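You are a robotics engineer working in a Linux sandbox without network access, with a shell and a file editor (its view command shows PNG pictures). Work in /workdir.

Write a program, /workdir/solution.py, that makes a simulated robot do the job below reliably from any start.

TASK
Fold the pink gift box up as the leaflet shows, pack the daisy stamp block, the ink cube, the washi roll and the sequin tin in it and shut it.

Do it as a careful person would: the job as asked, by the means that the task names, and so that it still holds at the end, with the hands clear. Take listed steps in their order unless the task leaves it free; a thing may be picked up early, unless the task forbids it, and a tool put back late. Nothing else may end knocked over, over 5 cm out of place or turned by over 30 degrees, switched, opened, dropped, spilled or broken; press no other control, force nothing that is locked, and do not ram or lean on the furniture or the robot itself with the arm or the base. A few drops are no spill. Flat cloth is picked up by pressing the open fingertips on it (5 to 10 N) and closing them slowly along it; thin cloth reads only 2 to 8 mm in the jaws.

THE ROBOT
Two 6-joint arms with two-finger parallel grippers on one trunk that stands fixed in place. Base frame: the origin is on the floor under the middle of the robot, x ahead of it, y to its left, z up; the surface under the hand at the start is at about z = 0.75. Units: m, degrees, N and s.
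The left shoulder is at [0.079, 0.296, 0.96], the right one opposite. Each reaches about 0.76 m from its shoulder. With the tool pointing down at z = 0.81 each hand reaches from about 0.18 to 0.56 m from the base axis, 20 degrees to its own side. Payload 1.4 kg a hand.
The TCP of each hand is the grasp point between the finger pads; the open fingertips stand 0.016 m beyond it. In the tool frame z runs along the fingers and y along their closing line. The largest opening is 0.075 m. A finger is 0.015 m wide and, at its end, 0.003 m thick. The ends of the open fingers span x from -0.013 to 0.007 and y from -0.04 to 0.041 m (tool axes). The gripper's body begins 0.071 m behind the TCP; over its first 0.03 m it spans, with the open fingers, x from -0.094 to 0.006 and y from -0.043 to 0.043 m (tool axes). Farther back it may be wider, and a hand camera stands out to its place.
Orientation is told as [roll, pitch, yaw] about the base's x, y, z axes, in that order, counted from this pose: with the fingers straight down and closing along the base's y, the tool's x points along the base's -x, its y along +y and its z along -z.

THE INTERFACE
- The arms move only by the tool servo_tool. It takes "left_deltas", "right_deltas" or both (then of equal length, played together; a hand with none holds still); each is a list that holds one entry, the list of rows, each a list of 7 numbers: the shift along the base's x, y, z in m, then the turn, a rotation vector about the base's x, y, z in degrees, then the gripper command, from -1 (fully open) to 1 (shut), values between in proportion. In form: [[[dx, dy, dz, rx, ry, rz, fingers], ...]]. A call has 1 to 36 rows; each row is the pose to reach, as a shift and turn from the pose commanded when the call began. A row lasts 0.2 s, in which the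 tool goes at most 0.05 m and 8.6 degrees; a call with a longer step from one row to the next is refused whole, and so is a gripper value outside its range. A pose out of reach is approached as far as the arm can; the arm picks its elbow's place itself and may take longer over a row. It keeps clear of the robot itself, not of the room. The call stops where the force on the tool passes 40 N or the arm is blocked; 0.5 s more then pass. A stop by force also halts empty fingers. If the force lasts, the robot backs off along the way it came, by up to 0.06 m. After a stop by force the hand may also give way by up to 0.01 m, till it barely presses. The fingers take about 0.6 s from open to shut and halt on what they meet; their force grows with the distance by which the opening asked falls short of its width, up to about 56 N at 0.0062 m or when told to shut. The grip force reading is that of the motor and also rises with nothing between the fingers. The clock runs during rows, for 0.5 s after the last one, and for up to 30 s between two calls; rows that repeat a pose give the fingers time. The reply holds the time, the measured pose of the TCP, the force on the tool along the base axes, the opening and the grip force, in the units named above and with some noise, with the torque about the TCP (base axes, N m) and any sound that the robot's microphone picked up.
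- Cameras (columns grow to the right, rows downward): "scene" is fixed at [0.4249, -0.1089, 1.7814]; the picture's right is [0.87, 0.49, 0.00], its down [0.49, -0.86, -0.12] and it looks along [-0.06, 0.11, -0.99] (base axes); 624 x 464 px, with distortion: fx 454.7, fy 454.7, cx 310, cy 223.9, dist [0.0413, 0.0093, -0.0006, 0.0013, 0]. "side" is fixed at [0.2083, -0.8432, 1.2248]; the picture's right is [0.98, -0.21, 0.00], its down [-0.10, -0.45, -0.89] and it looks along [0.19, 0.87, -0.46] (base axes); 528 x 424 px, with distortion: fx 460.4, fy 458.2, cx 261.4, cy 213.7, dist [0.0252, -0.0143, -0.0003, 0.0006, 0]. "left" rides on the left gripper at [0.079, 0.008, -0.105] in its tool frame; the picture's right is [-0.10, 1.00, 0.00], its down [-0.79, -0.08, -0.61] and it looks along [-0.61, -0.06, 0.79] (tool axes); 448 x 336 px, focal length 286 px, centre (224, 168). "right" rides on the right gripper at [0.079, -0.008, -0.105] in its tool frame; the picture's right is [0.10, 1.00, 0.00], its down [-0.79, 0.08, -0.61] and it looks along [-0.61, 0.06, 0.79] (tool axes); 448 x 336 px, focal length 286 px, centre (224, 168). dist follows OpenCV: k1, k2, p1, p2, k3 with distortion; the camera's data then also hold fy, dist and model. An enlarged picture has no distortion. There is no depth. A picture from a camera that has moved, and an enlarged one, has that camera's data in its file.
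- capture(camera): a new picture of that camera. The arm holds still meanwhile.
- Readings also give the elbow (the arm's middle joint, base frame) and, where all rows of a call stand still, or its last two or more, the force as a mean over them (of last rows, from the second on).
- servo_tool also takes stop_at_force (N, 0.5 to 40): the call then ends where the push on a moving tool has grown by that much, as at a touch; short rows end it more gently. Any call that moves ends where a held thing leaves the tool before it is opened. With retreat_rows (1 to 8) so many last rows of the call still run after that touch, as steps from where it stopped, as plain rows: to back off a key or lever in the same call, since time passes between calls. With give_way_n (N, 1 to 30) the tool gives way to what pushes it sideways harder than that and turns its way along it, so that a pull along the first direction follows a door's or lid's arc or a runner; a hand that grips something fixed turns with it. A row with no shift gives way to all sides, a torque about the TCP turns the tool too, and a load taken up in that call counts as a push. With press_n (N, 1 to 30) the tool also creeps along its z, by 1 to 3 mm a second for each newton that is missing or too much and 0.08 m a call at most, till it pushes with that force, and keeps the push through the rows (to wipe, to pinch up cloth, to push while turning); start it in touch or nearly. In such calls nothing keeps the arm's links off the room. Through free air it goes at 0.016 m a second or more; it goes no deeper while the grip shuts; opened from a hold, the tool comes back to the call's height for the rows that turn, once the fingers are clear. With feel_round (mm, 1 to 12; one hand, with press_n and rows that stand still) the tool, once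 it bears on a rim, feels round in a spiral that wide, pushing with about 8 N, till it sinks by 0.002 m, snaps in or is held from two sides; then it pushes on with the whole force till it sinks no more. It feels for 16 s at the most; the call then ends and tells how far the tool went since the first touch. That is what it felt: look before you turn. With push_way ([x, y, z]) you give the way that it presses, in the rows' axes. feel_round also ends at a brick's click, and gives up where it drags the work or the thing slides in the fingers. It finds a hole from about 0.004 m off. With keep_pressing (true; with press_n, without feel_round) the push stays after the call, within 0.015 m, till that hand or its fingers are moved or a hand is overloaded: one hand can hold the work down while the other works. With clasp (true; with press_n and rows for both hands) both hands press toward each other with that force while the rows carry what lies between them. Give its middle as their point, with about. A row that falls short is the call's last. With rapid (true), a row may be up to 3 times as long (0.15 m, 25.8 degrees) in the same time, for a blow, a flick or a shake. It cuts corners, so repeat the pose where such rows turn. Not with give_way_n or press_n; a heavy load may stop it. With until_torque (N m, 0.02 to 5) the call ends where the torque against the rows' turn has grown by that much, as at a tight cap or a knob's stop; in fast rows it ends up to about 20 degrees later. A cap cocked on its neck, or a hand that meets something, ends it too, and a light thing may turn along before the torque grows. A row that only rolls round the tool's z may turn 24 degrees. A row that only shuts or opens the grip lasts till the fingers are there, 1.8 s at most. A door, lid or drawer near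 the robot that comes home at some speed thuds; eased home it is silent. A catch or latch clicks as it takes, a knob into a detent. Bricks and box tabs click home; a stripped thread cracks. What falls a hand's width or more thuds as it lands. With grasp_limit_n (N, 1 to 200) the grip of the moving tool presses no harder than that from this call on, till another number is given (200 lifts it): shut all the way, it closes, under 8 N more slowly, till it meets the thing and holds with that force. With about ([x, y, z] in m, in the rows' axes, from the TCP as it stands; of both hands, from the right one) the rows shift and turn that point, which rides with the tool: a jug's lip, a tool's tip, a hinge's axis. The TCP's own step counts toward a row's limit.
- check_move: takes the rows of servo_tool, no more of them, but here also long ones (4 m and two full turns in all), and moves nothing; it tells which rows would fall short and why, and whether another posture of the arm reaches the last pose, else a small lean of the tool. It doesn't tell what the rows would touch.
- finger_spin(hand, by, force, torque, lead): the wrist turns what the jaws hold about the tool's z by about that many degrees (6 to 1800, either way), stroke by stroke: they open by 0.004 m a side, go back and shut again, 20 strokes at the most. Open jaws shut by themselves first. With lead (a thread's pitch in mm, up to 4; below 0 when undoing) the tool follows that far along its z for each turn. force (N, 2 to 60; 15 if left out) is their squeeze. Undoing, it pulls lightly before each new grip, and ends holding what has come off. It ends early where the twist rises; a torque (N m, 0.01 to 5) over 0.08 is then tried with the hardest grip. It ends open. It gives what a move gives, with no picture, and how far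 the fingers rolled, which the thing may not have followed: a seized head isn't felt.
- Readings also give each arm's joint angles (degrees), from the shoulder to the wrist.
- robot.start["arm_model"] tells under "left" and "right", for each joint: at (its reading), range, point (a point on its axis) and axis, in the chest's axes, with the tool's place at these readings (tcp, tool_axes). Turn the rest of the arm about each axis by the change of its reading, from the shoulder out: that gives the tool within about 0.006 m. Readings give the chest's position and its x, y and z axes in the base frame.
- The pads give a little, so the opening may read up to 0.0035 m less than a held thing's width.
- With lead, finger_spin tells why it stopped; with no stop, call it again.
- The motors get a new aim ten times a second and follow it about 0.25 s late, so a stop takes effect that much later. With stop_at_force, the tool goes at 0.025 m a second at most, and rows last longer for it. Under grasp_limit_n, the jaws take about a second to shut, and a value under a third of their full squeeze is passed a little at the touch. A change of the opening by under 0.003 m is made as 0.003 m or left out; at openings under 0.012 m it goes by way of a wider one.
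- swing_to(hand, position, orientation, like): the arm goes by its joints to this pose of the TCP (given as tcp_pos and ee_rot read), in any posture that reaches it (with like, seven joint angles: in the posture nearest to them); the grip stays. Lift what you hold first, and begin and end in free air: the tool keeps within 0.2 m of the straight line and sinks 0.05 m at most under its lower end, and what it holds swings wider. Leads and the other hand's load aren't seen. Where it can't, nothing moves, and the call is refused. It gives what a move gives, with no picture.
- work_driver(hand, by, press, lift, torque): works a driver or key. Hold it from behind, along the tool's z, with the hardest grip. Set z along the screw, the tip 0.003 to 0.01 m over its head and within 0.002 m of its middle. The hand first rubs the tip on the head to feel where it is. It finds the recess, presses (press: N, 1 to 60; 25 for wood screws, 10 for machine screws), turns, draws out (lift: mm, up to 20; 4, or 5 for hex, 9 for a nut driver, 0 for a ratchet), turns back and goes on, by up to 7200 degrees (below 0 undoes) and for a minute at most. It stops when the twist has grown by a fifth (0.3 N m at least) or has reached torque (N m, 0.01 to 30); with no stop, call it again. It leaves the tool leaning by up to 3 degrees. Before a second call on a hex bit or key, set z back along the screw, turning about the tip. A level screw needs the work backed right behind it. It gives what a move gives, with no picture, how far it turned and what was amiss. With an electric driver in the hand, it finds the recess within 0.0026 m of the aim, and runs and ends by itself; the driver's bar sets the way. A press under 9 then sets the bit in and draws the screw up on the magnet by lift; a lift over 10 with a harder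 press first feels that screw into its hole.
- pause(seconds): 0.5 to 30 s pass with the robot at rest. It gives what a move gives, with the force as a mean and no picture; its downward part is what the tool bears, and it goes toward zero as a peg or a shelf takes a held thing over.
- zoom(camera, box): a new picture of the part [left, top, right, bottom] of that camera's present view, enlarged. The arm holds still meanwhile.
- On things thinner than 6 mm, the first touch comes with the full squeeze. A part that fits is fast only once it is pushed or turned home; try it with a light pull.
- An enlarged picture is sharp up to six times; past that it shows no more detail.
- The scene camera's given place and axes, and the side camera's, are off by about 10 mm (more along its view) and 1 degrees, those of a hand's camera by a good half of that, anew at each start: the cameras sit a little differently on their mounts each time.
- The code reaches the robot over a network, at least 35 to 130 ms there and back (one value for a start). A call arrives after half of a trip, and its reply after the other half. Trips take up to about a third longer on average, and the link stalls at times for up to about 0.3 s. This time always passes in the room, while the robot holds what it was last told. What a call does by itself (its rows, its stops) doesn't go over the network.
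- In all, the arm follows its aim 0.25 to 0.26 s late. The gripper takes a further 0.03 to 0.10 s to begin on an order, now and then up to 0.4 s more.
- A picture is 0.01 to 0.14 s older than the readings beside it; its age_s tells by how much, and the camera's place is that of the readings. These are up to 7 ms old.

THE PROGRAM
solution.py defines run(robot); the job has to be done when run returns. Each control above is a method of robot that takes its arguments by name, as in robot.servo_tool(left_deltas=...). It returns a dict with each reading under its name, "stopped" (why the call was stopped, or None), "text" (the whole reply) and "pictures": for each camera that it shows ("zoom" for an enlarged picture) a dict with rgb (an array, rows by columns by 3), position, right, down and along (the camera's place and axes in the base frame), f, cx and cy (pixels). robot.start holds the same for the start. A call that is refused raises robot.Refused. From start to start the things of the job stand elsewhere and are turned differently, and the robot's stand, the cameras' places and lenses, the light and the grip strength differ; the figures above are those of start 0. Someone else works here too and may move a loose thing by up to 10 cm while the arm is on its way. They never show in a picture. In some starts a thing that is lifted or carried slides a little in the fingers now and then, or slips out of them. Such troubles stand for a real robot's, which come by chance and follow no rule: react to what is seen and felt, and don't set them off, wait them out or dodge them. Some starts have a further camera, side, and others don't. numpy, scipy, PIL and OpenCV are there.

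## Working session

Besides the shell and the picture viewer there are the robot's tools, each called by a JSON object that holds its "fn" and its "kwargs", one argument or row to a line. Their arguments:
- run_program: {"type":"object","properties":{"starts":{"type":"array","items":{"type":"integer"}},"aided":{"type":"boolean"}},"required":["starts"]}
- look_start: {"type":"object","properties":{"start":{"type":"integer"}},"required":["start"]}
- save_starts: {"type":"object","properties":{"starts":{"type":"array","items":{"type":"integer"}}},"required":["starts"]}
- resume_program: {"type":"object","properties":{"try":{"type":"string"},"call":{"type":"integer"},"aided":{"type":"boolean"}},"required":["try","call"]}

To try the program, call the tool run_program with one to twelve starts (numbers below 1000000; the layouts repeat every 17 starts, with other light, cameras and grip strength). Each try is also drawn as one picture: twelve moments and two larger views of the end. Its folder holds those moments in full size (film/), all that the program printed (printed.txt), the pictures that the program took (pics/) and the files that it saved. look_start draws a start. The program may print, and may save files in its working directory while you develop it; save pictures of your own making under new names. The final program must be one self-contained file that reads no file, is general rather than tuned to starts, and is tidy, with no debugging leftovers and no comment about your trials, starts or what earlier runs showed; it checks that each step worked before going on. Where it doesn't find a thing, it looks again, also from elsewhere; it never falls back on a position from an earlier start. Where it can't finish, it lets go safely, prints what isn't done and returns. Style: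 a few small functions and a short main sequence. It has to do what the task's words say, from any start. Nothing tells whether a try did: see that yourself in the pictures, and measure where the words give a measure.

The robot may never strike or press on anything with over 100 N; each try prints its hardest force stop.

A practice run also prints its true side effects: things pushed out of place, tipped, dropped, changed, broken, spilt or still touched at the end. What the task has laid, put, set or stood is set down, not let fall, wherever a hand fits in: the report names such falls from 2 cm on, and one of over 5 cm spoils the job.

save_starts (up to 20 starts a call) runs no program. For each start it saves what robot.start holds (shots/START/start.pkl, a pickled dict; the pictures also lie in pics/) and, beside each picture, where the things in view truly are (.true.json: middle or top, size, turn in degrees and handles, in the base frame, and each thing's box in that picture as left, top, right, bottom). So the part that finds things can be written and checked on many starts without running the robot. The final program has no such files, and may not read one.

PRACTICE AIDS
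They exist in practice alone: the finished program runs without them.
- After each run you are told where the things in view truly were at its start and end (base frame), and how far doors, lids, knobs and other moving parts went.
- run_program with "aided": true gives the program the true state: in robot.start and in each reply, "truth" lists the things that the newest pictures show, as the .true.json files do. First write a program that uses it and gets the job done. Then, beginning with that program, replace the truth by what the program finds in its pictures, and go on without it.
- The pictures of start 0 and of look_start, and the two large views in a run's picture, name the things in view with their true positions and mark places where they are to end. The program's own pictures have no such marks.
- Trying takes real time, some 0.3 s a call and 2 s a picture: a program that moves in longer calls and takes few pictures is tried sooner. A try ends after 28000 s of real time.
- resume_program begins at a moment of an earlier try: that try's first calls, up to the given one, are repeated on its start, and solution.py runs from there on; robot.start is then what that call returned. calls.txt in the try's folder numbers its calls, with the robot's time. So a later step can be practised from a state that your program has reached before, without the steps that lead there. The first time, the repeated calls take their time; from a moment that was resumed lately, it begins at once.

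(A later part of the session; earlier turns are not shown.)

```bash
cd /workdir; cat src/b_arm.py
```

```text
# ---------------------------------------------------------------- the arms

JOINTS = [0, 1, 3, 4, 5, 6]
STIFFNESS = np.radians([80, 80, 80, 10, 10, 10]) * 1000  # N mm per degree
FRICTION = np.array([0.37, 0.31, 0.33, 0.8, 0.85, 0.9])  # degrees that a joint trails
FRICTION_PER_LEVER = np.array([0, 2.33, 2.3, 5, 5, 0]) / 1000
SAG_PER_LEVER = np.array([0, 2.5, 0, 9, 13, 0]) / 1000
FLEX = np.array([0.06, 0.05, 0.05, 0.9, 1, 0.9]) / 1000  # degrees per N mm that the readings miss
BACKLASH = 0.11
MOST_LEAD = 30  # degrees by which a push may turn the commanded pose
# Spread of what is calibrated: joint zeros, joint gains, arm base, camera mount.
ERROR_SPREAD = np.r_[[1.5] * 3, [4] * 3, [0.5] * 6, [20] * 3, [1.5] * 3, [0.5] * 6]
TIPS = pose(16 * Z)
HAND = [(6, -43, -75), (6, 43, -75), (-97, -43, -75), (-97, 43, -75), (79, 0, -105)]
TRUNK = 188  # the hand has to stay ahead of this x
PARKED = np.array([-50, 10, 90, 75, 90, 0])


def in_short_steps(last, rows):
    steps = []
    for goal, fingers in rows:
        step = between(last, goal)
        n = int(max(norm(step[:3]) / 48, norm(step[3:]) / 8.2)) + 1
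        steps += [(advance(last, step * (k + 1) / n), fingers) for k in range(n)]
        last = goal
    return steps


class Arm:
    """A soft arm, steered by where its fingertips truly are.

    Moves are given in `frame`. They lead the point between the fingertips or, with
    finger = 1 or -1, the tip on that side of the tool's y.
    """

    def __init__(self, robot, name):
        self.robot, self.name, self.reply = robot, name, robot.start
        model, chest = robot.start["arm_model"][name], world(robot.start["chest position"])
        self.home, ranges, points, axes = (np.array(model[key])[JOINTS]
                                           for key in ("at", "range", "point", "axis"))
        self.low, self.high = ranges.T
        self.low[2] = 38  # a straighter elbow does not follow its commands
        self.points, self.axes = points * 1000 + chest, axes / norm(axes, axis=1)[:, None]
        tool_axes = Rotation.from_matrix(np.transpose(model["tool_axes"])).as_matrix()
        self.tool = self.command = pose(np.array(model["tcp"]) * 1000 + chest, tool_axes)
        self.mount = self.stated_mount = inv(self.tool) @ stated_pose(robot.start["pictures"][name])
        self.errors, self.frame = np.zeros(len(ERROR_SPREAD)), np.eye(4)
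        self.q, self.way, self.trim = self.home.copy(), np.zeros(6), np.zeros(6)
        self.gap, self.finger, self.push, self.clicked = 75.0, 0, np.zeros(3), False
        self.rows, self.at_rest, self.squeeze, self.adrift, self.other = [], [], 25, False, None

    def chain(self, q):
        """The TCP as the robot reads it, and each joint's place and axis."""
        T, points, axes = np.eye(4), [], []
        for point, axis, angle in zip(self.points, self.axes, q - self.home):
            points.append(apply(T, point))
            axes.append(T[:3, :3] @ axis)
            T = T @ about(point, axis, angle)
        return T @ self.tool, np.array(points), np.array(axes)

    def torques(self, q, point, force):
        T, points, axes = self.chain(q)
        return force @ np.cross(axes, apply(T, point) - points).T

    def true_tool(self, q, way=0, errors=None):
        e = self.errors if errors is None else errors
        slack = SAG_PER_LEVER * self.torques(q, (-44, 0, -120), -Z) - BACKLASH * way
        q = q + slack + e[:6] + e[6:12] * np.radians(q - self.home)
        return pose(400 * X) @ nudge(e[12:18]) @ pose(-400 * X) @ self.chain(q)[0]

    def true_camera(self, q, way, errors):
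        return self.true_tool(q, way, errors) @ nudge(errors[18:]) @ self.mount

    def solve(self, goal, q, true=True):
        """Joint readings that bring the TCP to the goal, and what is then missing."""
        low, high = (self.low + 3, self.high - 3) if true else (self.low - 30, self.high + 30)
        for _ in range(40):
            T, points, axes = self.chain(q)
            miss = between(self.true_tool(q) if true else T, goal) * [1, 1, 1, 2, 2, 2]
            if norm(miss) < 0.03:
                break
            J = np.c_[np.radians(np.cross(axes, T[:3, 3] - points)), 2 * axes].T
            for joint in (2, 5, 3, 0):
                step = np.linalg.solve(J.T @ J + 0.003 * np.eye(6), J.T @ miss)
                if q[joint] == (high if step[joint] > 0 else low)[joint]:
                    J[:, joint] = 0
            step /= max(1, abs(step).max() / 15)
            q = np.clip(q + step, low, high)
        return q, norm(miss)

    def reaches(self, T):
        q, miss = self.solve(T @ inv(TIPS), self.home)
        return miss < 1 and apply(self.chain(q)[0], HAND)[:, 0].min() > TRUNK

    def offset(self, point):
        """How far the hand's body truly is from where it is read, with the fingers at a point."""
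        q = self.solve(pose(point, DOWN), self.home)[0]
        return apply(self.true_tool(q) - self.chain(q)[0], -75 * Z)

    def first_reachable(self, frame, points, turns):
        """The first of the turns in which the fingertips reach all points."""
        for R in turns:
            if all(self.reaches(frame @ pose(at, R)) for at in points):
                return R
        raise Stuck(f"the {self.name} hand cannot reach")

    def heading(self, point):
        return np.degrees(np.arctan2(point[1] - self.points[0, 1], point[0] - self.points[0, 0]))

    def read(self, key):
        return np.array(self.reply[f"{self.name}_{key}"])

    def joints(self):
        R = Rotation.from_euler("xyz", self.read("ee_rot"), degrees=True).as_matrix() @ DOWN
        return self.solve(pose(world(self.read("tcp_pos")), R), self.read("joint angles")[JOINTS], False)[0]

    def opening(self):
        return self.read("opening") * 1000

    def led(self):
        return TIPS @ pose(self.finger * self.gap / 2 * Y)

    def aim(self, q=None):
        return inv(self.frame) @ self.true_tool(self.q if q is None else q) @ self.led()

    def at(self):
        return self.aim(self.joints() - FLEX * self.load())[:3, 3]

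    def levers(self):
        """The joint torques for a push of 1 N along x, y and z."""
        return self.torques(self.q + self.errors[:6], self.led()[:3, 3], np.eye(3))

    def load(self):
        torques = self.push @ self.levers()
        return torques / max(1, norm(torques * (1 / STIFFNESS + FLEX) @ self.chain(self.q)[2]) / MOST_LEAD)

    def queue(self, q, grip=None):
        """Add a row that leads the joints by their friction and by the push that is wanted."""
        self.way = np.clip(self.way + 12 * (q - self.q), -1, 1)
        self.trim *= np.exp(-abs(q - self.q) / 6)
        self.q = q
        lead = self.friction() * self.way + self.trim + self.load() * (1 / STIFFNESS + FLEX)
        goal = self.chain(np.clip(q + lead, self.low + 1, self.high - 1))[0]
        self.rows.append((goal, np.clip(1 - (self.gap if grip is None else grip) / 37.5, -1, 1)))

    def friction(self):
        return FRICTION + FRICTION_PER_LEVER * abs(self.torques(self.q, (-44, 0, -131), -Z))

    def plan(self, at=None, R=None, gap=None, push=None, grip=None, pace=12, rows=1):
        """Queue a straight move; what is left out stays. `grip` is an opening asked short of `gap`."""
        first, gap0, push0 = self.aim(), self.gap, self.push
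        step = between(first, pose(first[:3, 3] if at is None else at, first[:3, :3] if R is None else R))
        gap = gap0 if gap is None else gap
        push = push0 if push is None else self.frame[:3, :3] @ push
        n = int(np.ceil(max(rows, norm(step[:3]) / pace, norm(step[3:]) / min(pace / 2.5, 8),
                            abs(gap - gap0) / min(pace, 20), norm((push - push0) / [1.2, 1.2, 4]))))
        for t in np.arange(1, n + 1) / n:
            self.gap, self.push = gap0 + (gap - gap0) * t, push0 + (push - push0) * t
            q, miss = self.solve(self.frame @ advance(first, step * t) @ inv(self.led()), self.q)
            if miss > 2: log('IK short', self.name, round(miss), q)  #dev
            if miss > 15:
                raise Stuck(f"the {self.name} hand cannot reach")
            self.queue(q, grip)
        return self

    def play(self, squeeze=25):
        """Send the queued rows; go on where card merely slid from the grip."""
        rows, self.rows, self.squeeze, stops = self.rows, [], squeeze, 0
        while rows:
            rows, self.at_rest = in_short_steps(self.command, rows), []
            done, self.at_rest = self.send(rows[:36]), rows[-1:]
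            (goal, fingers), rows, text = rows[done - 1], rows[done:], self.reply["text"]
            if "left the tool" in text and stops < 8:
                step, stops = between(self.command, goal), stops + 1
                rows[:0] = [(advance(self.command, step * (k + 1) / 8), fingers) for k in range(8)]
            elif "would meet" in text and norm(between(self.command, self.at_rest[0][0])) < 40:
                return
            elif "would meet" in text or self.reply["stopped"]:
                self.q, self.push, self.way, self.trim = self.joints(), 0 * Z, np.zeros(6), np.zeros(6)
                self.at_rest = [(self.command, fingers)]
                raise Stuck(f"the {self.name} arm was held up")

    def send(self, rows):
        """Make one call, keep track of the commanded pose and tell how many rows were played."""
        deltas = [np.r_[between(self.command, T) / [1e3, 1e3, 1e3, 1, 1, 1], fingers].tolist() for T, fingers in rows]
        self.reply = self.other.reply = self.robot.servo_tool(**{f"{self.name}_deltas": [deltas]},
                                                              grasp_limit_n=self.squeeze)
        remarks(self.reply)  #dev
        text, poses = self.reply["text"], [self.command, *(T for T, _ in rows)]
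        ended = re.search(r"stopped in row (\d+)|row (\d+): the arm would meet[^;]*; short by ([\d.]+)", text)
        done = int(ended[1] or ended[2]) if ended else len(rows)
        self.command, self.clicked = poses[done], self.clicked or "click" in text
        self.adrift |= bool(self.reply["stopped"]) or "out of reach" in text
        if self.reply["stopped"]:
            self.recover(poses[done - 1:done + 1])
        elif ended:
            back = between(poses[done], poses[done - 1])
            self.command = advance(poses[done], back * min(1, 1000 * float(ended[3]) / (norm(back[:3]) + 0.1)))
        return done

    def recover(self, step):
        """A stop sets both arms' commands to where they stood; the moving one has run on a little since."""
        first, last = (self.solve(T, self.q, False)[0] for T in step)
        run_on = np.clip(1.25 * (last - first), -self.friction(), self.friction())
        self.command, other, reply = self.chain(self.joints() - run_on)[0], self.other, self.reply
        other.command, other.adrift, other.rows = other.chain(other.joints())[0], True, other.at_rest
        other.play(other.squeeze)
        self.reply = reply

    def go(self, *args, squeeze=25, **kwargs):
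        self.plan(*args, **kwargs).play(squeeze)

    def follow(self, at, R=None, gap=None, more=0, least=-8, most=8):
        """A short move that pushes harder, within limits, as far as the card has kept the fingers from their aim."""
        axes = self.frame[:3, :3]
        levers = axes.T @ self.levers()
        give = np.radians(levers / STIFFNESS) @ levers.T + np.eye(3)
        push = self.push @ axes + more + np.linalg.solve(give, self.aim()[:3, 3] - self.at())
        self.go(at, R, gap, np.clip(push, least, most), rows=2)

    def settle(self, within=1.2):
        """Trim away what friction has left between the aim and the readings."""
        for _ in range(3):
            if norm(self.at() - self.aim()[:3, 3]) < within:
                break
            miss, friction = self.q - self.joints(), self.friction()
            held = friction * self.way + self.trim + miss
            off = abs(miss) > [0.05, 0.05, 0.07, 0.12, 0.15, 0.3]
            self.way = np.where(off, np.sign(miss), self.way)
            trim = np.where(held * self.way > 0.6 * friction, held, 0.85 * friction * self.way)
            self.trim = np.where(off, np.clip(trim - friction * self.way, -friction, friction), self.trim)
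            self.go()

    def swing(self, q, height):
        """Queue a move through free air, joint by joint, that stays above a height."""
        first = self.q
        n = int(abs(q - first).max() / 5) + 2
        for t in np.arange(1, n + 1) / n:
            self.queue(self.raised(first + (q - first) * (0.5 - cos(180 * t) / 2), height))

    def raised(self, q, height):
        T = self.true_tool(q)
        return self.solve(pose(max(0, height - (T @ TIPS)[2, 3]) * Z) @ T, q)[0]

    def rise(self, height):
        """Go up into free air. After a stop the commanded pose is unknown, so it is set anew there."""
        self.push = 0 * Z
        self.swing(self.raised(self.q, height), -50)
        if self.adrift:
            self.play()
            position = self.command[:3, 3] / 1000 + 0.75 * Z
            orientation = Rotation.from_matrix(self.command[:3, :3] @ DOWN).as_euler("xyz", degrees=True)
            with suppress(self.robot.Refused):
                self.reply = self.robot.swing_to(hand=self.name, like=self.read("joint angles").tolist(),
                                                 position=position.tolist(), orientation=orientation.tolist())
                remarks(self.reply)  #dev
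                self.adrift = False

    def travel(self, frame, at, R, gap, finger=0, height=100):
        """Rise, cross over at a safe height and come down to a pose in a new frame."""
        self.rise(height)
        self.frame, self.gap, self.finger = frame, gap, finger
        q, miss = self.solve(frame @ pose(at, R) @ inv(self.led()), self.home)
        if miss > 15:
            raise Stuck(f"the {self.name} hand cannot reach")
        self.swing(self.raised(q, height), height)
        self.plan().go(at, R, rows=2)

    def ease(self):
        """Stop pushing, then stop gripping."""
        if self.push.any():
            self.go(push=0 * Z)
        if self.read("grasp_force") > 3:
            self.go(gap=min(75, self.opening() + 14), rows=3)

    def park(self):
        if abs(self.q - PARKED).max() > 1:
            self.ease()
            self.rise(200)
            self.gap = 75
            self.swing(PARKED, 180)
            self.play()

    def press(self, force):
        """Bear down. Where the robot takes that for a block, a lighter push has to do."""
        for share in 1, 0.8, 0.65:
            with suppress(Stuck):
                self.go(push=-share * force * Z)
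                if self.read("ft_force")[2] < 34:
                    return
        raise Stuck(f"the {self.name} hand could not bear down")

    def touch(self, **grip):
        """Come down until the fingers bear, and take where they stand as the aim."""
        x, y, z = self.aim()[:3, 3]
        for height in np.arange(z - 3, -30, -3):
            self.go((x, y, height), **grip)
            if self.read("ft_force")[2] > 2 and self.at()[2] - self.aim()[2, 3] > 4:
                self.q = self.joints()
                return
        raise Stuck("the fingers found nothing to bear on")
```

```bash
cd /workdir; cat src/d_eye.py
```

```text
# ---------------------------------------------------------------- seeing

class View:
    """A picture, with the place of its camera and maps for finding the card's edges."""

    def __init__(self, picture, camera):
        self.rgb, self.camera = picture["rgb"], camera
        self.focal, self.centre = picture["f"], np.array([picture["cx"], picture["cy"]])
        r, g, b = cv2.GaussianBlur(self.rgb.astype(np.float32), (0, 0), 0.7).transpose(2, 0, 1)
        self.tint = 0.65 * r + 0.35 * b - g
        self.pink = self.tint / (g + 20)
        dark = cv2.morphologyEx(np.uint8(r < 62), cv2.MORPH_OPEN, np.ones((7, 7)))
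        self.clear = 1 - cv2.dilate(dark, np.ones((9, 9))).astype(np.float32)

    def hide(self, joints):
        """Leave out what an arm with these joints covers."""
        joints = apply(inv(self.camera), joints)
        for link in zip(joints, joints[1:]):
            width = 100 * self.focal / np.mean(link, 0)[2]
            cv2.polylines(self.clear, [np.int32(self.pixels(np.array(link)))], False, 0, int(width))

    def pixels(self, points):
        """Where points given in the camera's frame appear."""
        return points[..., :2] / np.maximum(points[..., 2:], 1) * self.focal + self.centre

    def nearest_edges(self, pixels, normals, reach):
        """How far along each normal the pink ends; very far where it does not."""
        t = np.arange(-reach - 3, reach + 3.1, 0.5)
        line = pixels[:, None] + normals[:, None] * t[:, None]
        tint, pink, clear = (sample(image, line) for image in (self.tint, self.pink, self.clear))
        drop = 1 - (0.6 * tint[:, 8:-4] + 0.4 * tint[:, 10:-2]) / np.maximum(tint[:, 2:-10], 1)
        slope = tint[:, 4:-8] - tint[:, 8:-4]
        good = (slope >= np.roll(slope, 1, 1)) & (slope > np.roll(slope, -1, 1)) & (slope > 2)
        good &= (pink[:, :-12] > 0.1) & (clear[:, 6:-6] + clear[:, 12:] > 1.99) & (drop > 0.3)
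        merit = good * (1 + np.minimum(drop, 0.8) - 0.5 * abs(t[6:-6]) / reach)
        near = merit.argmax(1)[:, None] + np.arange(3, 9)
        weight = np.take_along_axis(np.maximum(-np.diff(tint), 1e-6), near, 1)
        return np.where(good.any(1), (weight * t[near]).sum(1) / weight.sum(1) + 0.25, 1e4)


def sample(image, pixels):
    return cv2.remap(image, np.float32(pixels - 0.5), None, cv2.INTER_LINEAR)


def on_rim(poses, offset=0, face=RIM_FACE):
    """The rim points of the panels; poses and points are in a camera's frame."""
    facing = -np.sign((poses[:, :3, 2] * poses[:, :3, 3]).sum(1))
    points = RIM + offset + HALF_CARD * np.outer(face * facing[RIM_PANEL], Z)
    return np.einsum("nij,nj->ni", poses[RIM_PANEL, :3, :3], points) + poses[RIM_PANEL, :3, 3]


def card_depth(poses, points):
    """At what fraction of the way to each point the line of sight first meets card."""
    depth = np.full(len(points), np.inf)
    for back, panel in zip(inv(poses), PANELS.values()):
        rays = points @ back[:3, :3].T
        t = (np.sign(back[2, 3]) * HALF_CARD - back[2, 3]) / (rays[:, 2] + 1e-9)
        met = (t > 0) & inside(panel[3], back[:3, 3] + rays * t[:, None])
        depth[met] = np.minimum(depth, t)[met]
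    return depth


def on_card(view, poses, pixels):
    return np.isfinite(card_depth(poses, np.insert(pixels - view.centre, 2, view.focal, axis=1)))


def missing_card(view, poses):
    """How much card these poses put where the view shows none."""
    bare = cv2.erode(np.uint8(view.pink < 0.08), np.ones((9, 9))) * view.clear
    return on_card(view, poses, np.argwhere(bare[4::8, 4::8])[:, ::-1] * 8 + 4.5).sum()


def measure_edges(view, poses, reach):
    """The rim points where the pink should be seen to end: number, pixel, normal, offset of the edge seen."""
    points, outer = on_rim(poses), on_rim(poses, RIM_NORMAL)
    pixels, distances = view.pixels(points), norm(points, axis=1)
    cut_shows = RIM_CUT & (((outer - points) * points).sum(1) < -0.25 * distances)
    across = view.pixels(np.where(cut_shows[:, None], on_rim(poses, 0, -RIM_FACE), outer)) - pixels
    normals = (view.pixels(on_rim(poses, np.cross(Z, RIM_NORMAL))) - pixels) @ [[0, -1], [1, 0]]
    normals *= (np.sign((across * normals).sum(1)) / (norm(normals, axis=1) + 1e-9))[:, None]
    within, beyond = (on_card(view, poses, pixels + step * normals) for step in (-4, 5))
    shown = (card_depth(poses, points) > 1 - 2 / distances) & (points[:, 2] > 30) & within
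    shown &= cut_shows | (RIM_FACE > 0) & ~beyond
    shown = np.flatnonzero(shown & (sample(view.clear, pixels[None])[0] > 0.99))
    offsets = view.nearest_edges(pixels[shown], normals[shown], reach) if len(shown) else np.zeros(0)
    return shown, pixels[shown], normals[shown], offsets


def extent(pixels):
    """How much edge these pixels stand for; where they crowd together they count once."""
    return (1 / np.exp(-(cdist(pixels, pixels) / 6) ** 2).sum(1)).sum()


def fit_edges(views, model, spread, x, reaches):
    """Fit x so that model(x), the panel poses in each view's frame, lies on the edges seen.

    Returns x and a score that weighs the edges met against those missed.
    """
    for reach in reaches:
        now, moved = model(x), [model(x + 0.01 * e) for e in np.eye(len(x))]
        found = []
        for k, view in enumerate(views):
            shown, pixels, normals, offsets = measure_edges(view, now[k], reach)
            J = [((view.pixels(on_rim(m[k])[shown]) - pixels) * normals).sum(1) * 100 for m in moved]
            found.append((np.transpose(J), offsets, pixels + 1e4 * k))
        (J, offsets, pixels), step = map(np.concatenate, zip(*found)), 0 * x
        for sharpness in range(2, 8):
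            weight = (2 / reach / (1 + ((offsets - J @ step) * sharpness / reach) ** 2)) ** 2
            known = J.T @ (J * weight[:, None]) + np.diag(spread ** -2.0)
            step = np.linalg.solve(known, J.T @ (weight * offsets) - x / spread ** 2)
        x = x + step
    met = abs(offsets - J @ step) < 1.5
    return x, extent(pixels[met]) - 0.7 * extent(pixels[~met])


CELL = 4
GRID = np.stack(np.meshgrid(np.arange(0, 900, CELL), np.arange(-800, 600, CELL), [0], indexing="ij"), -1)[:, :, 0]


def from_above(view, image, height, grid=GRID):
    return sample(image, view.pixels(apply(inv(view.camera), grid + height * Z)))


# How far the scene camera, then each view from a hand, may be shifted and turned.
CAMERA_SPREAD = [1, 1, 0.1, 0.01, 0.01, 0.01] + [1.5, 1.5, 1.5, 0.4, 0.4, 0.4] * 2
# Creases that move together, and how they may stand.
STATES = {"front": [("front", "top", "inner"), (0, 0, 0), (0, 16, 0), (25, 16, 0), (50, 16, 0),
                    (52, 55, 10), (52, 55, 55), (90, 82, 97)],
          "lid": [("lid", "back", "flap"), (94, 88, 86), (86, 89, 90), (75, 89, 80),
                  *((lid, back, 70) for lid in (0, 20, 40, 60) for back in (35, 60, 85))]}


class Bench:
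    """The robot's arms and cameras, and what is known of the box."""

    def __init__(self, robot):
        self.robot, self.left, self.right = robot, Arm(robot, "left"), Arm(robot, "right")
        self.left.other, self.right.other = self.right, self.left
        self.scene, self.scene_fix = robot.start["pictures"]["scene"], np.eye(4)
        self.place, self.angles = np.eye(4), dict.fromkeys(PANELS, 0.0)

    def scene_view(self, points=None):
        """An undistorted picture from the scene camera, enlarged to the given points."""
        size = np.array(self.scene["rgb"].shape[1::-1])
        corners = np.array([0 * size, size])
        if points is not None:
            whole = View(self.scene, self.scene_fix @ stated_pose(self.scene))
            pixels = whole.pixels(apply(inv(whole.camera), points))
            corners = np.clip([pixels.min(0) - 25, pixels.max(0) + 25], [[0], [40]], [size - 40, size])
        picture = self.robot.zoom(camera="scene", box=corners.astype(int).ravel().tolist())["pictures"]["zoom"]
        view = View(picture, self.scene_fix @ stated_pose(picture))
        for arm in self.left, self.right:
            view.hide(arm.chain(arm.q)[1][1:4])
        return view

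    def hand_view(self, arm):
        picture = self.robot.capture(camera=arm.name)["pictures"][arm.name]
        posture = arm.solve(stated_pose(picture) @ inv(arm.stated_mount), arm.q, False)[0], arm.way
        view = View(picture, arm.true_camera(*posture, arm.errors))
        view.posture = posture
        return view

    def crease(self, name):
        """A frame on a panel's crease: x points into the parent panel, z out of its inner face."""
        parent, out, distance, _ = PANELS[name]
        T = panel_poses(self.place, self.angles)[list(PANELS).index(parent)]
        return T @ pose(distance * out, np.c_[-out, np.cross(out, Z), Z])

    def card(self):
        return on_rim(panel_poses(self.place, self.angles))

    def middle(self, name):
        """A panel's middle in the box's frame."""
        return apply(inv(self.place), self.card()[RIM_PANEL == list(PANELS).index(name)].mean(0))

    def search(self, view, turns=180):
        """Where the box lies roughly, by its shape from above."""
        seen = np.float32(from_above(view, view.pink, 3) > 0.15) - 0.5 * from_above(view, view.clear, 3)
        slant = (self.place - view.camera)[:2, 3] / view.camera[2, 3]
        matches = []
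        for yaw in yaw_of(self.place) + np.arange(-turns, turns, 4):
            shape = np.zeros((181, 181), np.float32)
            for T, panel in zip(panel_poses(pose(R=turn(Z, yaw)), self.angles), PANELS.values()):
                corners = panel[3] @ T[:3, :2].T + T[:3, 3]
                cv2.fillPoly(shape, [np.int32((corners[:, :2] + corners[:, 2:] * slant)[:, ::-1] / CELL + 90.5)], 1)
            overlap = cv2.filter2D(seen, -1, shape, borderType=cv2.BORDER_CONSTANT)
            matches.append((overlap.max(), yaw, overlap.argmax()))
        _, yaw, cell = max(matches)
        return pose(GRID.reshape(-1, 3)[cell], turn(Z, yaw))

    def guesses(self, name):
        """How a crease, and those that move with it, may stand."""
        if name in STATES:
            return [dict(zip(STATES[name][0], state)) for state in STATES[name][1:]]
        side = {PANELS[name][0]: self.angles[PANELS[name][0]]} if name.endswith("ear") else {}
        return [{name: angle, **side} for angle in range(0, 91, 10)]

    def fit(self, views, place, guess):
        """The box that fits the views best near a guess: its score, the card it lacks, its place and its creases."""
        angles = {**self.angles, **guess}
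        names = [name for name in PANELS if name in guess or name.endswith("ear") or angles[name] > 5]
        spread = np.r_[20, 20, 8, [12 if name in guess else 3 for name in names], CAMERA_SPREAD[:6 * len(views)]]

        def box(x):
            changed = {name: angles[name] + change for name, change in zip(names, x[3:])}
            return place @ pose((x[0], x[1], 0), turn(Z, x[2])), {**angles, **changed}

        def model(x):
            poses, errors = panel_poses(*box(x)), x[3 + len(names):].reshape(-1, 6)
            return [inv(view.camera @ nudge(error)) @ poses for view, error in zip(views, errors)]

        x, score = fit_edges(views, model, spread, 0 * spread, (30, 20, 12, 7, 4, 3))
        place, angles = box(x)
        self.last_x = {**getattr(self, 'last_x', {}), score: x[9 + len(names):]}  #dev
        return score, sum(map(missing_card, views, model(x))), place, {name: angles[name] for name in guess}

    def look(self, name=None, *hand_views):
        """Measure where the box lies and how far a crease is folded, from above and from the hands."""
        views = [self.scene_view(self.card()), *hand_views]
        keep('look', views=[(cv2.imencode('.jpg', v.rgb, [1, 97])[1].ravel(), v.focal, v.centre, v.camera) for v in views], place=self.place, angles=dict(self.angles), name=name, truth=self.robot.truth, to_mine=getattr(self, 'to_mine', None), joints=[a.chain(a.q)[1] for a in (self.left, self.right)])  #dev
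        self.last_x = {}  #dev
        found = self.search(views[0], 32)
        places = [self.place, found] if norm(between(self.place, found)) > 20 else [self.place]
        if len(places) > 1: log('  elsewhere?', between(self.place, found))  #dev
        fits = [self.fit(views, place, guess) for place in places for guess in (self.guesses(name) if name else [{}])]
        far_apart = name in STATES  # only then is missing card more than a view's own error
        score, _, place, angles = max(fits, key=lambda fit: fit[0] - far_apart * fit[1])
        if score < 10:
            log('  look#%d low' % _kept[0], score)  #dev
            raise Stuck("the box is not seen as it should be")
        self.place = place
        self.angles.update(angles)
        report(self, list(angles), score, self.last_x[score])  #dev
        return views[0]

    def let_go(self):
        """Take both hands off the work. A hand that is held up on its way tries once more."""
        for move in Arm.ease, Arm.park, Arm.park:
            for arm in self.left, self.right:
                with suppress(Stuck, self.robot.Refused):
                    move(arm)


def find_blank(bench):
    """Find the flat blank exactly, and true the scene camera up on it."""
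    view = bench.scene_view(apply(bench.place, RIM))

    def place(x):
        return bench.place @ pose((x[0], x[1], 0), turn(Z, x[2]))

    x, score = fit_edges([view], lambda x: [inv(view.camera @ nudge(x[3:])) @ panel_poses(place(x), bench.angles)],
                         np.r_[50, 50, 20, 10, 10, 20, 1, 1, 0.5], np.zeros(9), (20, 12, 7, 4, 3, 3))
    log('blank', place(x)[:2, 3], x, score)  #dev
    if score < 70:
        raise Stuck("the flat box was not found")
    bench.place, bench.scene_fix = place(x), view.camera @ nudge(x[3:]) @ inv(view.camera) @ bench.scene_fix


def true_mount(views, mount):
    """Where the camera sits on the hand, from where it sees the corners of the open fingertips."""
    corners = np.array([[6.4, -38.7, 15], [6.4, 38.7, 15]])
    red = np.float32(np.percentile([view.rgb[..., 0] for view in views], 60, axis=0))
    window = np.stack(np.meshgrid(np.arange(-35, 35, 0.25), np.arange(-45, 45, 0.25)), -1)

    def expected(x):
        return views[0].pixels(apply(inv(pose(x[:3], turn(Z, x[3])) @ mount), corners))

    seen = []
    for pixel in expected(np.zeros(4)):
        patch = sample(red, pixel + window)
        parts = cv2.connectedComponents(np.uint8(patch < (patch[-1].min() + np.median(patch[:40])) / 2))[1]
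        finger = parts == parts[-1, patch[-1].argmin()]
        top = finger.any(1).argmax()
        seen.append(pixel + [window[top, finger[top + 6], 0].mean(), window[top, 0, 1]])
    x = least_squares(lambda x: (expected(x) - seen).ravel(), np.zeros(4)).x
    log('mount', x)  #dev
    return pose(x[:3], turn(Z, x[3])) @ mount


def calibrate(bench, arm, viewpoints):
    """Learn from views of the flat blank how far the arm's readings are off."""
    place, flat, views = bench.place, panel_poses(bench.place, bench.angles), []
    for at, R in viewpoints:
        arm.travel(np.eye(4), at, R, 75, height=90)
        views.append(bench.hand_view(arm))
    arm.park()
    bench.look()
    if norm(between(place, bench.place)) > 2.5:
        raise Stuck("the box was moved")
    arm.mount = true_mount(views, arm.mount)

    def refit(errors, count, reaches):
        def model(x):
            return [inv(arm.true_camera(*view.posture, x)) @ flat for view in views[:count]]
        errors, score = fit_edges(views[:count], model, ERROR_SPREAD, errors, reaches)
        return score, tuple(errors)

    wrist_errors = [np.r_[0, 0, 0, a, b, np.zeros(19)] for a in (-5, 0, 5) for b in (-4, 0, 4)]
    score, errors = max(refit(errors, 2, (40, 30, 20, 12, 7, 4)) for errors in wrist_errors)
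    for count in range(3, len(views) + 1):
        score, errors = refit(np.array(errors), count, (25, 12, 6, 3))
        log(score, end=' ')  #dev
    log('cal', arm.name, np.array(errors))  #dev
    if score < 22 * len(views):
        raise Stuck(f"the {arm.name} hand could not be trued up")
    arm.errors = np.array(errors)


# Log ratios red/green and green/blue, counted from those of the table.
COLOURS = {"table": (0, 0), "board": (0.14, 0.26), "card": (0.36, -0.08), "card in shade": (0.6, 0.05),
           "daisy stamp block": (0.28, 0.32), "sequin tin": (0.07, 0.5),
           "ink cube": (-0.36, -0.42), "washi roll": (-0.33, 0.4)}
# Width of each thing, and how far down from its top it keeps its colour.
THINGS = {"daisy stamp block": (45, 14), "ink cube": (34, 9), "washi roll": (46, 19), "sequin tin": (42, 0)}
SQUARE = "daisy stamp block", "ink cube"
BOARD, HEIGHT = 9, 19  # how high the board and the things are


def colour_mask(view, name):
    logs = np.log(cv2.GaussianBlur(np.float32(view.rgb), (0, 0), 0.8) + 8)
    ratios = logs[..., :2] - logs[..., 1:]

    def commonest(colour):
        lit = ratios[view.clear > 0]
        for spread in (0.12, 0.08, 0.06, 0.04, 0.04):
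            colour = np.median([colour, *lit[norm(lit - colour, axis=1) < spread][::20]], axis=0)
        return colour

    ratios -= commonest((0.05, 0.09))
    ratios *= np.clip(norm(COLOURS["board"]) / norm(commonest(COLOURS["board"])), 0.8, 1.3)
    nearest = np.argmin([norm(ratios - colour, axis=2) for colour in COLOURS.values()], 0)
    return np.float32(nearest == list(COLOURS).index(name))


def find_thing(bench, view, name):
    """The pose of a thing's foot, or None where it is not seen whole."""
    width, depth = THINGS[name]
    mask = colour_mask(view, name)
    cell = cv2.blur(from_above(view, mask, BOARD + HEIGHT), (width // CELL,) * 2).argmax()
    patch = (GRID[:121, :121] - GRID[60, 60]) / CELL + GRID.reshape(-1, 3)[cell]
    patch[..., 2] = BOARD if inside(cv2.convexHull(bench.board)[:, 0], patch[60])[60] else HALF_CARD
    foot = np.ones(patch.shape[:2], np.uint8)
    for height in (HEIGHT, HEIGHT - depth):
        seen = cv2.blur(from_above(view, mask, height, patch), (3, 3)) > 0.5
        seen = cv2.morphologyEx(np.uint8(seen), cv2.MORPH_CLOSE, np.ones((9, 9)))
        outlines = cv2.findContours(seen, cv2.RETR_EXTERNAL, cv2.CHAIN_APPROX_NONE)[0]
        if not outlines:
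            return None
        foot *= cv2.fillConvexPoly(0 * seen, cv2.convexHull(max(outlines, key=len)), 1)
    if not 0.45 < foot.sum() / width ** 2 < 1.35:
        return None
    points = patch[foot > 0]
    return pose(points.mean(0), turn(Z, cv2.minAreaRect(np.float32(points[:, :2]))[2]))


def find_room(bench):
    """Find the table's near edge and the board. Away from the robot, the table is free as far as the blank lies."""
    view, (x, y) = bench.scene_view(), bench.place[:2, 3]
    shade = np.log(from_above(view, np.float32(view.rgb[..., 1]), 0) + 10)[:, abs(GRID[0, :, 1] - y) < 350]
    steps, places = np.median(abs(shade[2:] - shade[:-2]), axis=1), GRID[1:-1, 0, 0]
    steps *= (x - 300 < places) & (places < x - 155)
    bench.edge = places[steps > 0.5 * steps.max()].max()
    bench.far = apply(bench.place, RIM)[:, 0].max()
    wood = np.uint8(cv2.blur(from_above(view, colour_mask(view, "board"), 8), (3, 3)) > 0.4)
    near = (GRID[..., 0] > bench.edge) & (norm(GRID - apply(bench.place, 300 * Y), axis=2) < 400)
    _, parts, stats, _ = cv2.connectedComponentsWithStats(wood * near)
    if len(stats) < 2:
        raise Stuck("the board with the things was not found")
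    bench.board = GRID[parts == 1 + stats[1:, cv2.CC_STAT_AREA].argmax()][:, :2]
    log('room', bench.edge, round(bench.far), len(bench.board), bench.board.mean(0), bench.board[bench.board[:, 1].argmin()])  #dev
```

```bash
cd /workdir; ls runs | tail -30; cat st1.py; cat st2.py; python3 st1.py | tail -50
```

```text
130_start154
130_start155
130_start156
130_start157
130_start158
130_start159
130_start160
130_start161
131_start152
132_start118
132_start122
132_start130
132_start152
133_start162
133_start163
133_start164
133_start165
133_start166
133_start167
133_start168
133_start169
133_start170
133_start171
133_start172
133_start173
134_start162
134_start167
134_start173
135_start162
136_start162
import glob,re
ds=sorted(glob.glob('runs/*_start*'),key=lambda d:int(re.search(r'runs/(\d+)',d)[1]))
for d in ds:
    n=int(re.search(r'runs/(\d+)',d)[1])
    if n<118: continue
    try: L=open(d+'/log.txt').read()
    except: continue
    m=re.search(r'== done 6.*',L,re.S)
    if not m: continue
    out=[]
    for l in m[0].splitlines():
        w=l.split()
        if not w: continue
        f=lambda k:re.search(k+r' \[([^\]]*)\]',l)[1].split()
        a=lambda k:(re.search(r'\b'+k+r':(-?\d+)',l) or [0,''])[1]
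        if w[0]=='hold': out.append('H%s,%s b%s'%(*f('l')[1:],f('box')[1]))
        if w[0]=='horn': out.append('h e%s,%s b%s'%(*f('e')[1:],f('box')[1]))
        if w[0]=='70': out.append('70 F%s l%s f%s'%(f('F')[2],a('lid'),a('flap')))
        if w[0]=='levered': out.append('L e%s,%s b%s f%s'%(*f('e')[1:],f('box')[1],a('flap')))
        if w[0]=='84': out.append('84 f%s'%a('flap'))
        if w[0]=='MISHAP': out.append('!!')
    print(d[5:].replace('start',''),'|'.join(out))
import glob,re
ds=sorted(glob.glob('runs/*_start*'),key=lambda d:int(re.search(r'runs/(\d+)',d)[1]))
for d in ds:
    n=int(re.search(r'runs/(\d+)',d)[1])
    if n<118: continue
    try: L=open(d+'/log.txt').read()
    except: continue
    m=re.search(r'== done 2.*?(== done 3|FAILED)',L,re.S)
    if not m: continue
    out=[];top=''
    for l in m[0].splitlines():
        w=l.split()
        if not w: continue
        f=lambda k:re.search(k+r' \[([^\]]*)\]',l)[1].split()
        a=lambda k:(re.search(r'\b'+k+r':(-?\d+)',l) or [0,''])[1]
        if w[0].startswith('look') and ' top ' in l and ' front ' not in l: top=re.search(r'top (\S+)',l)[1]
        if w[0]=='under': out.append('%s U e%s,%s F%s t%s f%s'%(top,*f('e')[1:],f('F')[1],a('top'),a('front')))
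        if w[0]=='45' : out.append('45 f%s t%s'%(a('front'),a('top')))
        if w[0]=='MISHAP': out.append('!!')
    print(d[5:].replace('start',''),int(d.split('start')[1])%17,'|'.join(out))
121_68 H71,57 b2|h e0,0 b2|70 F9 l68 f|L e5,-3 b6 f100|84 f112
121_61 H73,59 b0|h e-1,2 b0|70 F9 l68 f|L e4,-2 b4 f100|84 f113
121_65 H72,65 b1|h e-3,5 b1|70 F11 l68 f|L e1,1 b6 f99|84 f111
121_44 H73,59 b-1|h e-2,2 b0|70 F11 l67 f|L e5,-3 b6 f101|84 f111
122_88 H71,48 b1|h e2,-2 b-2|70 F9 l67 f60|L e9,-4 b4 f97|84 f108
122_76 H73,55 b0|h e-1,0 b1|70 F9 l67 f|L e5,-3 b7 f99|84 f110
122_77 H70,54 b0|h e0,-1 b3|70 F9 l66 f|L e7,-2 b8 f99|84 f112
122_78 H72,62 b-1|h e-1,4 b0|70 F13 l67 f67|L e6,1 b7 f100|84 f111
122_81 H73,56 b0|h e0,1 b1|70 F11 l68 f|L e4,-1 b6 f99|84 f111
122_79 H68,53 b-1|h e0,-1 b0|70 F8 l67 f|L e5,-3 b7 f99|84 f112
122_85 H71,56 b1|h e-1,-2 b1|70 F11 l67 f|L e7,-4 b8 f101|84 f110
122_80 H76,57 b1|h e0,-1 b1|70 F9 l67 f|L e5,-3 b7 f99|84 f112
122_73 H68,59 b0|h e-1,3 b0|70 F12 l67 f|L e4,-2 b6 f99|84 f110
122_63 H77,58 b1|h e0,-1 b1|70 F10 l67 f|L e6,-3 b8 f100|84 f110
122_75 H71,59 b1|h e-1,1 b1|70 F11 l66 f|L e9,-2 b11 f99|84 f110
123_95 H72,60 b0|h e-1,2 b0|70 F11 l67 f|L e5,-3 b6 f100|84 f112
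123_83 H71,57 b0|h e0,1 b0|70 F7 l67 f|L e4,-2 b6 f99|84 f111
123_91 H72,58 b1|h e-2,0 b1|70 F9 l68 f|L e5,-1 b6 f100|84 f112
123_86 H72,57 b2|h e-1,1 b2|70 F8 l66 f|L e7,-4 b9 f100|84 f112
123_89 H75,59 b1|h e-1,-1 b0|70 F13 l67 f|L e7,-3 b6 f100|84 f110
123_105 H73,48 b-1|h e1,-3 b0|70 F10 l67 f65|L e9,-5 b4 f97|84 f111
123_97 H78,58 b1|h e-1,0 b1|70 F8 l67 f|L e3,-2 b5 f98|84 f111
123_82 H72,63 b0|h e-5,3 b0|70 F11 l67 f|L e1,1 b5 f97|84 f109
123_93 H73,55 b0|h e0,-2 b3|70 F7 l68 f|L e5,-5 b7 f100|84 f111
123_84 H76,60 b0|h e-1,2 b1|70 F9 l67 f|L e5,-2 b6 f100|84 f110
123_98 H75,56 b1|h e0,1 b1|70 F11 l67 f|L e5,-2 b6 f100|84 f111
123_87 H73,59 b0|h e-2,1 b0|70 F9 l67 f|L e6,-3 b6 f99|84 f111
128_113 H75,58 b1|h e-1,1 b1|70 F6 l69 f|L e2,-1 b4 f99|84 f110
128_121 H68,54 b0|h e0,0 b1|70 F11 l68 f|L e5,-3 b5 f100|84 f112
128_118 H80,61 b0|h e-2,3 b1|70 F10 l67 f|L e3,-1 b6 f100|84 f111
128_122 H72,46 b-1|h e1,-2 b0|70 F9 l66 f60|L e13,-8 b10 f98|84 f109
128_112 H68,59 b-1|h e-2,3 b0|70 F9 l67 f|L e5,1 b5 f98|84 f111
128_120 H68,57 b1|h e-1,1 b1|70 F12 l67 f|L e5,-4 b7 f100|84 f111
128_116 H72,61 b2|h e-2,4 b2|70 F7 l68 f|L e1,1 b5 f98|84 f111
128_95 H75,61 b0|h e-1,3 b1|70 F12 l67 f|L e6,-4 b7 f100|84 f113
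128_119 H76,59 b0|h e-1,0 b0|70 F11 l67 f|L e5,-3 b6 f99|84 f111
129_133 H76,69 b1|h e-5,9 b1|70 F9 l67 f|L e1,0 b7 f101|84 f114
129_146 H71,60 b0|h e-2,4 b0|70 F12 l67 f|L e6,0 b7 f100|84 f111
129_130 H74,64 b1|h e-2,5 b0|70 F8 l66 f|L e5,1 b5 f99|84 f113
129_129 H73,59 b-1|h e-1,2 b0|70 F12 l67 f|L e5,-4 b6 f101|84 f111
129_139 H74,43 b0|!!|H72,43 b-1|!!|H75,45 b-1|h e1,0 b-1|70 F5 l67 f|L e11,-6 b5 f96|84 f106
129_112 H71,60 b0|h e-1,3 b0|70 F6 l68 f|L e4,2 b4 f99|84 f113
131_152 H74,58 b0|h e-2,2 b1|70 F11 l67 f|L e4,-2 b7 f99|84 f111
132_122 H73,47 b0|h e2,-4 b0|70 F5 l66 f|L e12,-7 b8 f97|84 f110
132_130 H75,63 b1|h e-2,4 b1|70 F9 l67 f|L e4,0 b5 f100|84 f114
132_152 H69,56 b1|h e-2,2 b1|70 F11 l67 f|L e5,-2 b8 f100|84 f111
132_118 H77,60 b0|h e-2,2 b0|70 F10 l67 f|L e4,-2 b7 f100|84 f112
134_162 H73,57 b1|h e0,0 b2|70 F13 l67 f|L e6,-4 b8 f101|84 f111
134_167 H76,47 b-3|h e5,-6 b-7|70 F2 l73 f|L e5,-4 b-10 f66|84 f46|H71,58 b-2|!!
134_173 H72,42 b0|!!|H75,44 b-1|h e1,-4 b-1|70 F6 l67 f63|L e10,-6 b4 f96|84 f106
```

```bash
cd /workdir; python3 st2.py | tail -60; sed -n '/== done 6/,$p' runs/134_start167/log.txt | cut -c1-170 | head -70
```

```text
121_55 4 21(21.4) U e8,-5 F4 t f|45 f42 t37
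121_70 2 21(18.4) U e10,-3 F6 t f|45 f44 t
121_72 4 23(23.3) U e11,-3 F6 t f|45 f47 t38
121_66 15 18(17.2) U e12,-2 F7 t f|45 f43 t32
121_67 16 16(17.8) U e12,-3 F7 t f|45 f45 t33
121_69 1 16(18.2) U e13,-1 F7 t f|45 f45 t33|!!
121_57 6 16(17.2) U e13,-2 F7 t f|45 f47 t32
121_68 0 18(18.8) U e13,-3 F7 t f|45 f44 t35
121_61 10 19(21.0) U e10,-1 F8 t f|45 f44 t37
121_65 14 19(18.5) U e9,0 F6 t f|45 f42 t34
121_44 10 20(21.9) U e9,-2 F6 t f|45 f44 t38
122_88 3 16(16.7) U e18,-9 F6 t f|45 f50 t32
122_76 8 17(17.0) U e13,-4 F9 t f|45 f45 t32
122_77 9 19(19.6) U e10,-6 F4 t f|45 f43 t35
122_78 10 !!|19(19.1) U e9,0 F6 t f
122_81 13 20(19.4) U e10,-3 F5 t f|45 f43 t35
122_79 11 17(17.4) U e13,-3 F6 t f|45 f46 t|!!
122_85 0 18(18.3) U e11,-3 F6 t f|45 f45 t
122_80 12 15(17.3) U e13,-4 F8 t f|45 f44 t33
122_73 5 18(17.6) U e10,-2 F8 t f|45 f43 t33
122_63 12 19(19.3) U e12,-4 F7 t f|45 f44 t35
122_75 7 19(18.4) U e12,-2 F6 t f|45 f45 t33
122_74 6 22(20.2) U e9,-1 F6 t f|45 f44 t34
123_95 10 18(17.8) U e12,0 F9 t f|45 f47 t33
123_83 15 18(18.3) U e11,-3 F5 t f|45 f43 t35
123_91 6 14(16.2) U e15,-1 F11 t f|45 f47 t32
123_86 1 17(16.8) U e13,-2 F9 t f|45 f47 t32
123_89 4 19(19.3) U e12,-4 F7 t f|45 f47 t
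123_105 3 16(16.4) U e17,-8 F6 t f|45 f49 t32
123_97 12 17(16.5) U e13,-4 F6 t f|45 f45 t
123_82 14 19(17.6) U e9,-2 F6 t f|45 f42 t32
123_93 8 21(21.7) U e10,-4 F6 t f|45 f44 t36
123_84 16 22(20.6) U e9,-2 F5 t f|45 f43 t37
123_98 13 17(17.5) U e13,-3 F8 t f|45 f45 t34
123_87 2 19(18.5) U e12,-3 F7 t f|45 f46 t
128_113 11 18(18.5) U e12,-3 F5 t f|45 f43 t35
128_121 2 16(16.6) U e14,-4 F9 t f|45 f46 t32
128_118 16 16(15.6) U e13,-1 F8 t f|45 f47 t29
128_122 3 17(16.6) U e18,-9 F7 t16 f|45 f48 t32
128_112 10 20(19.0) U e10,0 F7 t f|45 f46 t34
128_120 1 17(17.2) U e12,-2 F7 t f|45 f45 t34
128_116 14 18(18.9) U e9,-1 F5 t f|45 f43 t34
128_95 10 18(19.6) U e12,0 F7 t f|45 f47 t33
128_119 0 15(16.1) U e14,-3 F9 t f|45 f48 t32
129_133 14 16(16.0) U e18,3 F17 t f|45 f49 t27
129_146 10 18(18.0) U e12,0 F6 t f|45 f45 t34
129_130 11 !!|17(18.0) U e18,2 F12 t f|!!
129_129 10 18(17.8) U e11,-2 F8 t f|45 f46 t32
129_139 3 23(22.1) U e13,-11 F4 t23 f|45 f44 t|!!|!!
129_112 10 24(23.7) U e7,0 F6 t f|45 f40 t42
131_152 16 19(19.5) U e10,-2 F6 t f|45 f43 t35
132_122 3 18(17.4) U e17,-9 F5 t f|45 f48 t34
132_130 11 18(19.0) U e11,1 F7 t f|45 f46 t32
132_152 16 17(17.5) U e12,-1 F7 t f|45 f46 t31|!!
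132_118 16 14(16.2) U e13,-1 F8 t f|45 f46 t31
134_162 9 15(16.2) U e14,-4 F8 t f|45 f47 t30
134_167 14 19(16.7) U e8,-3 F3 t f|45 f41 t33
134_173 3 17(18.0) U e24,-9 F8 t11 f|45 f48 t35
== done 6 pack_things call 615 sim 1484 real 1541
  look#48 [ 398. -152.] -0.2 sc 133 off [0 0 0 0 0] back 33(33.0) #cam 
goal 392 -150 0
hold l [-3 76 47] e [-5 -7  6] F [-4  4 24] Ty0.1 o42/0 box [ 2 -3  0 -1  0] 
12 r [ -3 -64 162] e [-3  1 -1] F [ 1 -2  0] Ty0.0 o0/0 box [ 2 -2  1 -1  0] lid:13
30 r [ -1 -36 140] e [-1  2  2] F [ 0 -2  3] Ty0.0 o0/0 box [ 2 -2  0 -1  0] back:90 lid:31
60 r [ -1  -2 100] e [-1 -1 -2] F [ 0 -1  2] Ty0.0 o0/1 box [ 2 -2  0 -1  0] lid:62
horn l [ 0 76 39] e [ 0  5 -6] F [-1  2 -2] Ty-0.0 o33/0 box [ 2 -7  0  0  0] lid:64
70 r [-1  7 85] e [-1  0 -1] F [ 0 -1  2] Ty0.1 o0/1 box [ 2 -7  0  0  0] lid:73
levered l [-2 80 37] e [-2  5 -4] F [-3  3  0] Ty-0.0 o18/0 box [  2 -10   0   0   0] flap:66
76 r [-1 10 78] e [-1  0  2] F [ 0 -2  3] Ty0.1 o0/1 box [  2 -10   0   0   0] flap:64 lid:77
84 r [ 0 13 66] e [0 0 4] F [-1 -2  5] Ty0.1 o0/1 box [  3 -10   0   0   0] flap:46 lid:84
pressed r [ 1 14 59] e [1 0 7] F [-2 -3 13] Ty0.1 o0/0 box [  3 -11   0   0   0] flap:20 lid:87
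  look#49 [ 404. -162.] -0.2 sc 119 off [-1  0  0  0  0] lid 42(39.2) back 34(36.4) flap 40(40.4) #cam 
hold l [-1 71 58] e [-2 -8  7] F [-2  5 22] Ty0.0 o44/8 box [ 0 -2  0  0  0] back:37 nbe:87
MISHAP the lid does not stay shut |  the lid is caught ['swing_lid_over', 'lower_lid']
  elsewhere? [ 4.4 65.6  0.   0.   0.  16. ]
  look#50 [ 419. -145.] 9.6 sc 30 off [0 9 0 0 0] lid 85(54.4) back 92(52.9) flap 64(40.4) #cam 
WRONG place
WRONG lid
WRONG back
WRONG flap
== done 7 shut_lid call 695 sim 1662 real 1816
```

```bash
cd /workdir; ls runs/133_start162 runs/135_start162 runs/136_start162 | head -40; sed -n 655,700p runs/133_start162/calls.txt | cut -c1-150; cat probe.py | head -30; cat runs/135_start162/log.txt | cut -c1-160
```

```text
runs/133_start162:
calls.txt
film
film.png
pics
printed.txt
solution.py

runs/135_start162:
calls.txt
ck_8.txt
film
film.png
log.txt
look_001.pkl
look_002.pkl
pics
printed.txt
rows.txt
solution.py

runs/136_start162:
calls.txt
film
film.png
pics
printed.txt
solution.py
655 1627.9 s zoom
656 1636.0 s servo_tool
657 1636.1 s capture
658 1643.3 s servo_tool
659 1643.4 s zoom
660 1654.4 s servo_tool
661 1655.2 s servo_tool
662 1656.0 s servo_tool
663 1656.7 s servo_tool
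664 1657.5 s servo_tool
665 1658.3 s servo_tool
666 1659.1 s servo_tool
667 1659.8 s servo_tool
668 1660.6 s servo_tool
669 1661.5 s servo_tool
670 1663.5 s servo_tool
671 1669.3 s servo_tool
672 1674.7 s servo_tool
673 1675.7 s servo_tool
674 1676.7 s servo_tool
675 1677.7 s servo_tool
676 1678.7 s servo_tool
677 1679.6 s servo_tool
678 1680.6 s servo_tool
679 1681.6 s servo_tool
680 1682.6 s servo_tool
681 1683.6 s servo_tool
682 1684.7 s servo_tool
683 1687.3 s servo_tool
684 1689.1 s servo_tool
685 1690.1 s servo_tool
686 1691.1 s servo_tool
687 1692.1 s servo_tool
688 1693.5 s servo_tool
689 1694.9 s servo_tool
690 1696.3 s servo_tool
691 1697.5 s servo_tool
692 1698.2 s servo_tool
693 1699.2 s servo_tool
694 1700.0 s servo_tool
695 1701.0 s servo_tool
696 1702.3 s servo_tool
697 1703.3 s servo_tool
698 1704.2 s servo_tool
699 1705.2 s servo_tool
700 1706.0 s servo_tool
def run(robot):
    import numpy as np
    s = robot.start
    print({k: v for k, v in s.items() if k.startswith(('left', 'right')) and 'joint' not in k}, s.get('text', '')[-300:])
    for cam in ('scene', 'side', 'left', 'right'):
        try: r = robot.capture(camera=cam)
        except Exception as e: print(cam, e); continue
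        if cam == 'scene' or cam == 'side':
            print(cam, [(t['name'].replace('pink gift box ', ''), t.get('now', (np.array(t['centre']) * 1000).round().tolist()), t.get('yaw') if 'now' not in t else '', t.get('tilt') if 'now' not in t else '') for t in r['truth']])
  elsewhere? [  3.2 -53.6   0.    0.    0.   -4. ]
  look#1 [ 379. -155.] -0.3 sc 108 off [1 1 0 0 0] back 32(33.1) #cam 
goal 381 -150 0
hold l [-3 73 57] e [-5 -7  5] F [-1  1 19] Ty-0.1 o44/8 box [1 1 0 0 0] fbe:85 ffe:90 fs:89 flap:66 front:90 inner:92 nbe:89 nfe:90 ns:89 top:87
   cargo {'dai': array([-38., -32.]), 'ink': array([ 39., -26.]), 'was': array([-40.,  28.]), 'seq': array([40., 31.])}
6 r [ -7 -78 169] e [-7 -2 -1] F [ 1 -2 -1] Ty-0.0 o0/18 box [1 1 0 0 0] fw:94 inner:90 lid:7 nw:93 top:89
12 r [ -9 -68 160] e [-9 -3 -3] F [ 2 -2  0] Ty-0.0 o0/17 box [1 1 0 0 0] lid:10
30 r [ -8 -42 136] e [-8 -4 -2] F [ 0 -2  2] Ty0.0 o0/17 box [1 1 0 0 0] back:90 lid:29
48 r [-10 -19 111] e [-10  -5  -7] F [ 1 -1  3] Ty0.0 o0/17 box [1 1 0 0 0] lid:50
60 r [-11  -7  93] e [-11  -6  -8] F [ 1 -1  3] Ty0.0 o0/17 box [1 1 0 0 0] lid:63
horn l [-1 70 44] e [-1 -1 -1] F [ 0  1 -2] Ty0.0 o35/0 box [1 2 0 0 0] 
64 r [-8  2 95] e [-8 -1 -1] F [ 0 -1  1] Ty0.0 o0/17 box [2 3 0 1 0] lid:65
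70 r [-8  5 91] e [-8 -2  6] F [-3 -8 10] Ty0.1 o0/17 box [2 3 0 1 0] lid:66
levered l [ 2 82 37] e [ 2  7 -5] F [-1  3 -1] Ty-0.0 o19/0 box [8 9 0 1 0] flap:100
76 r [-2 10 81] e [-2  0  5] F [-1 -2  6] Ty0.0 o0/17 box [7 8 0 2 0] back:88 lid:76
   cargo {'was': array([-38.,  30.])}
79 r [-2 13 75] e [-2  1  4] F [-1 -2  7] Ty0.0 o0/17 box [7 8 0 2 0] back:89 flap:106 lid:78
84 r [-3 12 63] e [-3 -1  1] F [ 1 -1  5] Ty0.0 o0/17 box [7 8 0 2 0] back:87 flap:111 lid:88
   cargo {'was': array([-40.,  29.])}
pressed r [-7 11 52] e [-7 -2  0] F [-1  1  7] Ty0.0 o0/18 box [ 5 10  0  2  0] flap:85 lid:95
   cargo {'was': array([-39.,  31.]), 'seq': array([41., 33.])}
  elsewhere? [129.5 175.4   0.    0.    0.  -32. ]
  look#2 [ 388. -151.] 2.7 sc 43 off [0 1 0 0 0] lid 92(94.8) back 88(87.5) flap 80(?) #cam 
WRONG lid
== done 7 shut_lid call 716 sim 1757 real 1700
```

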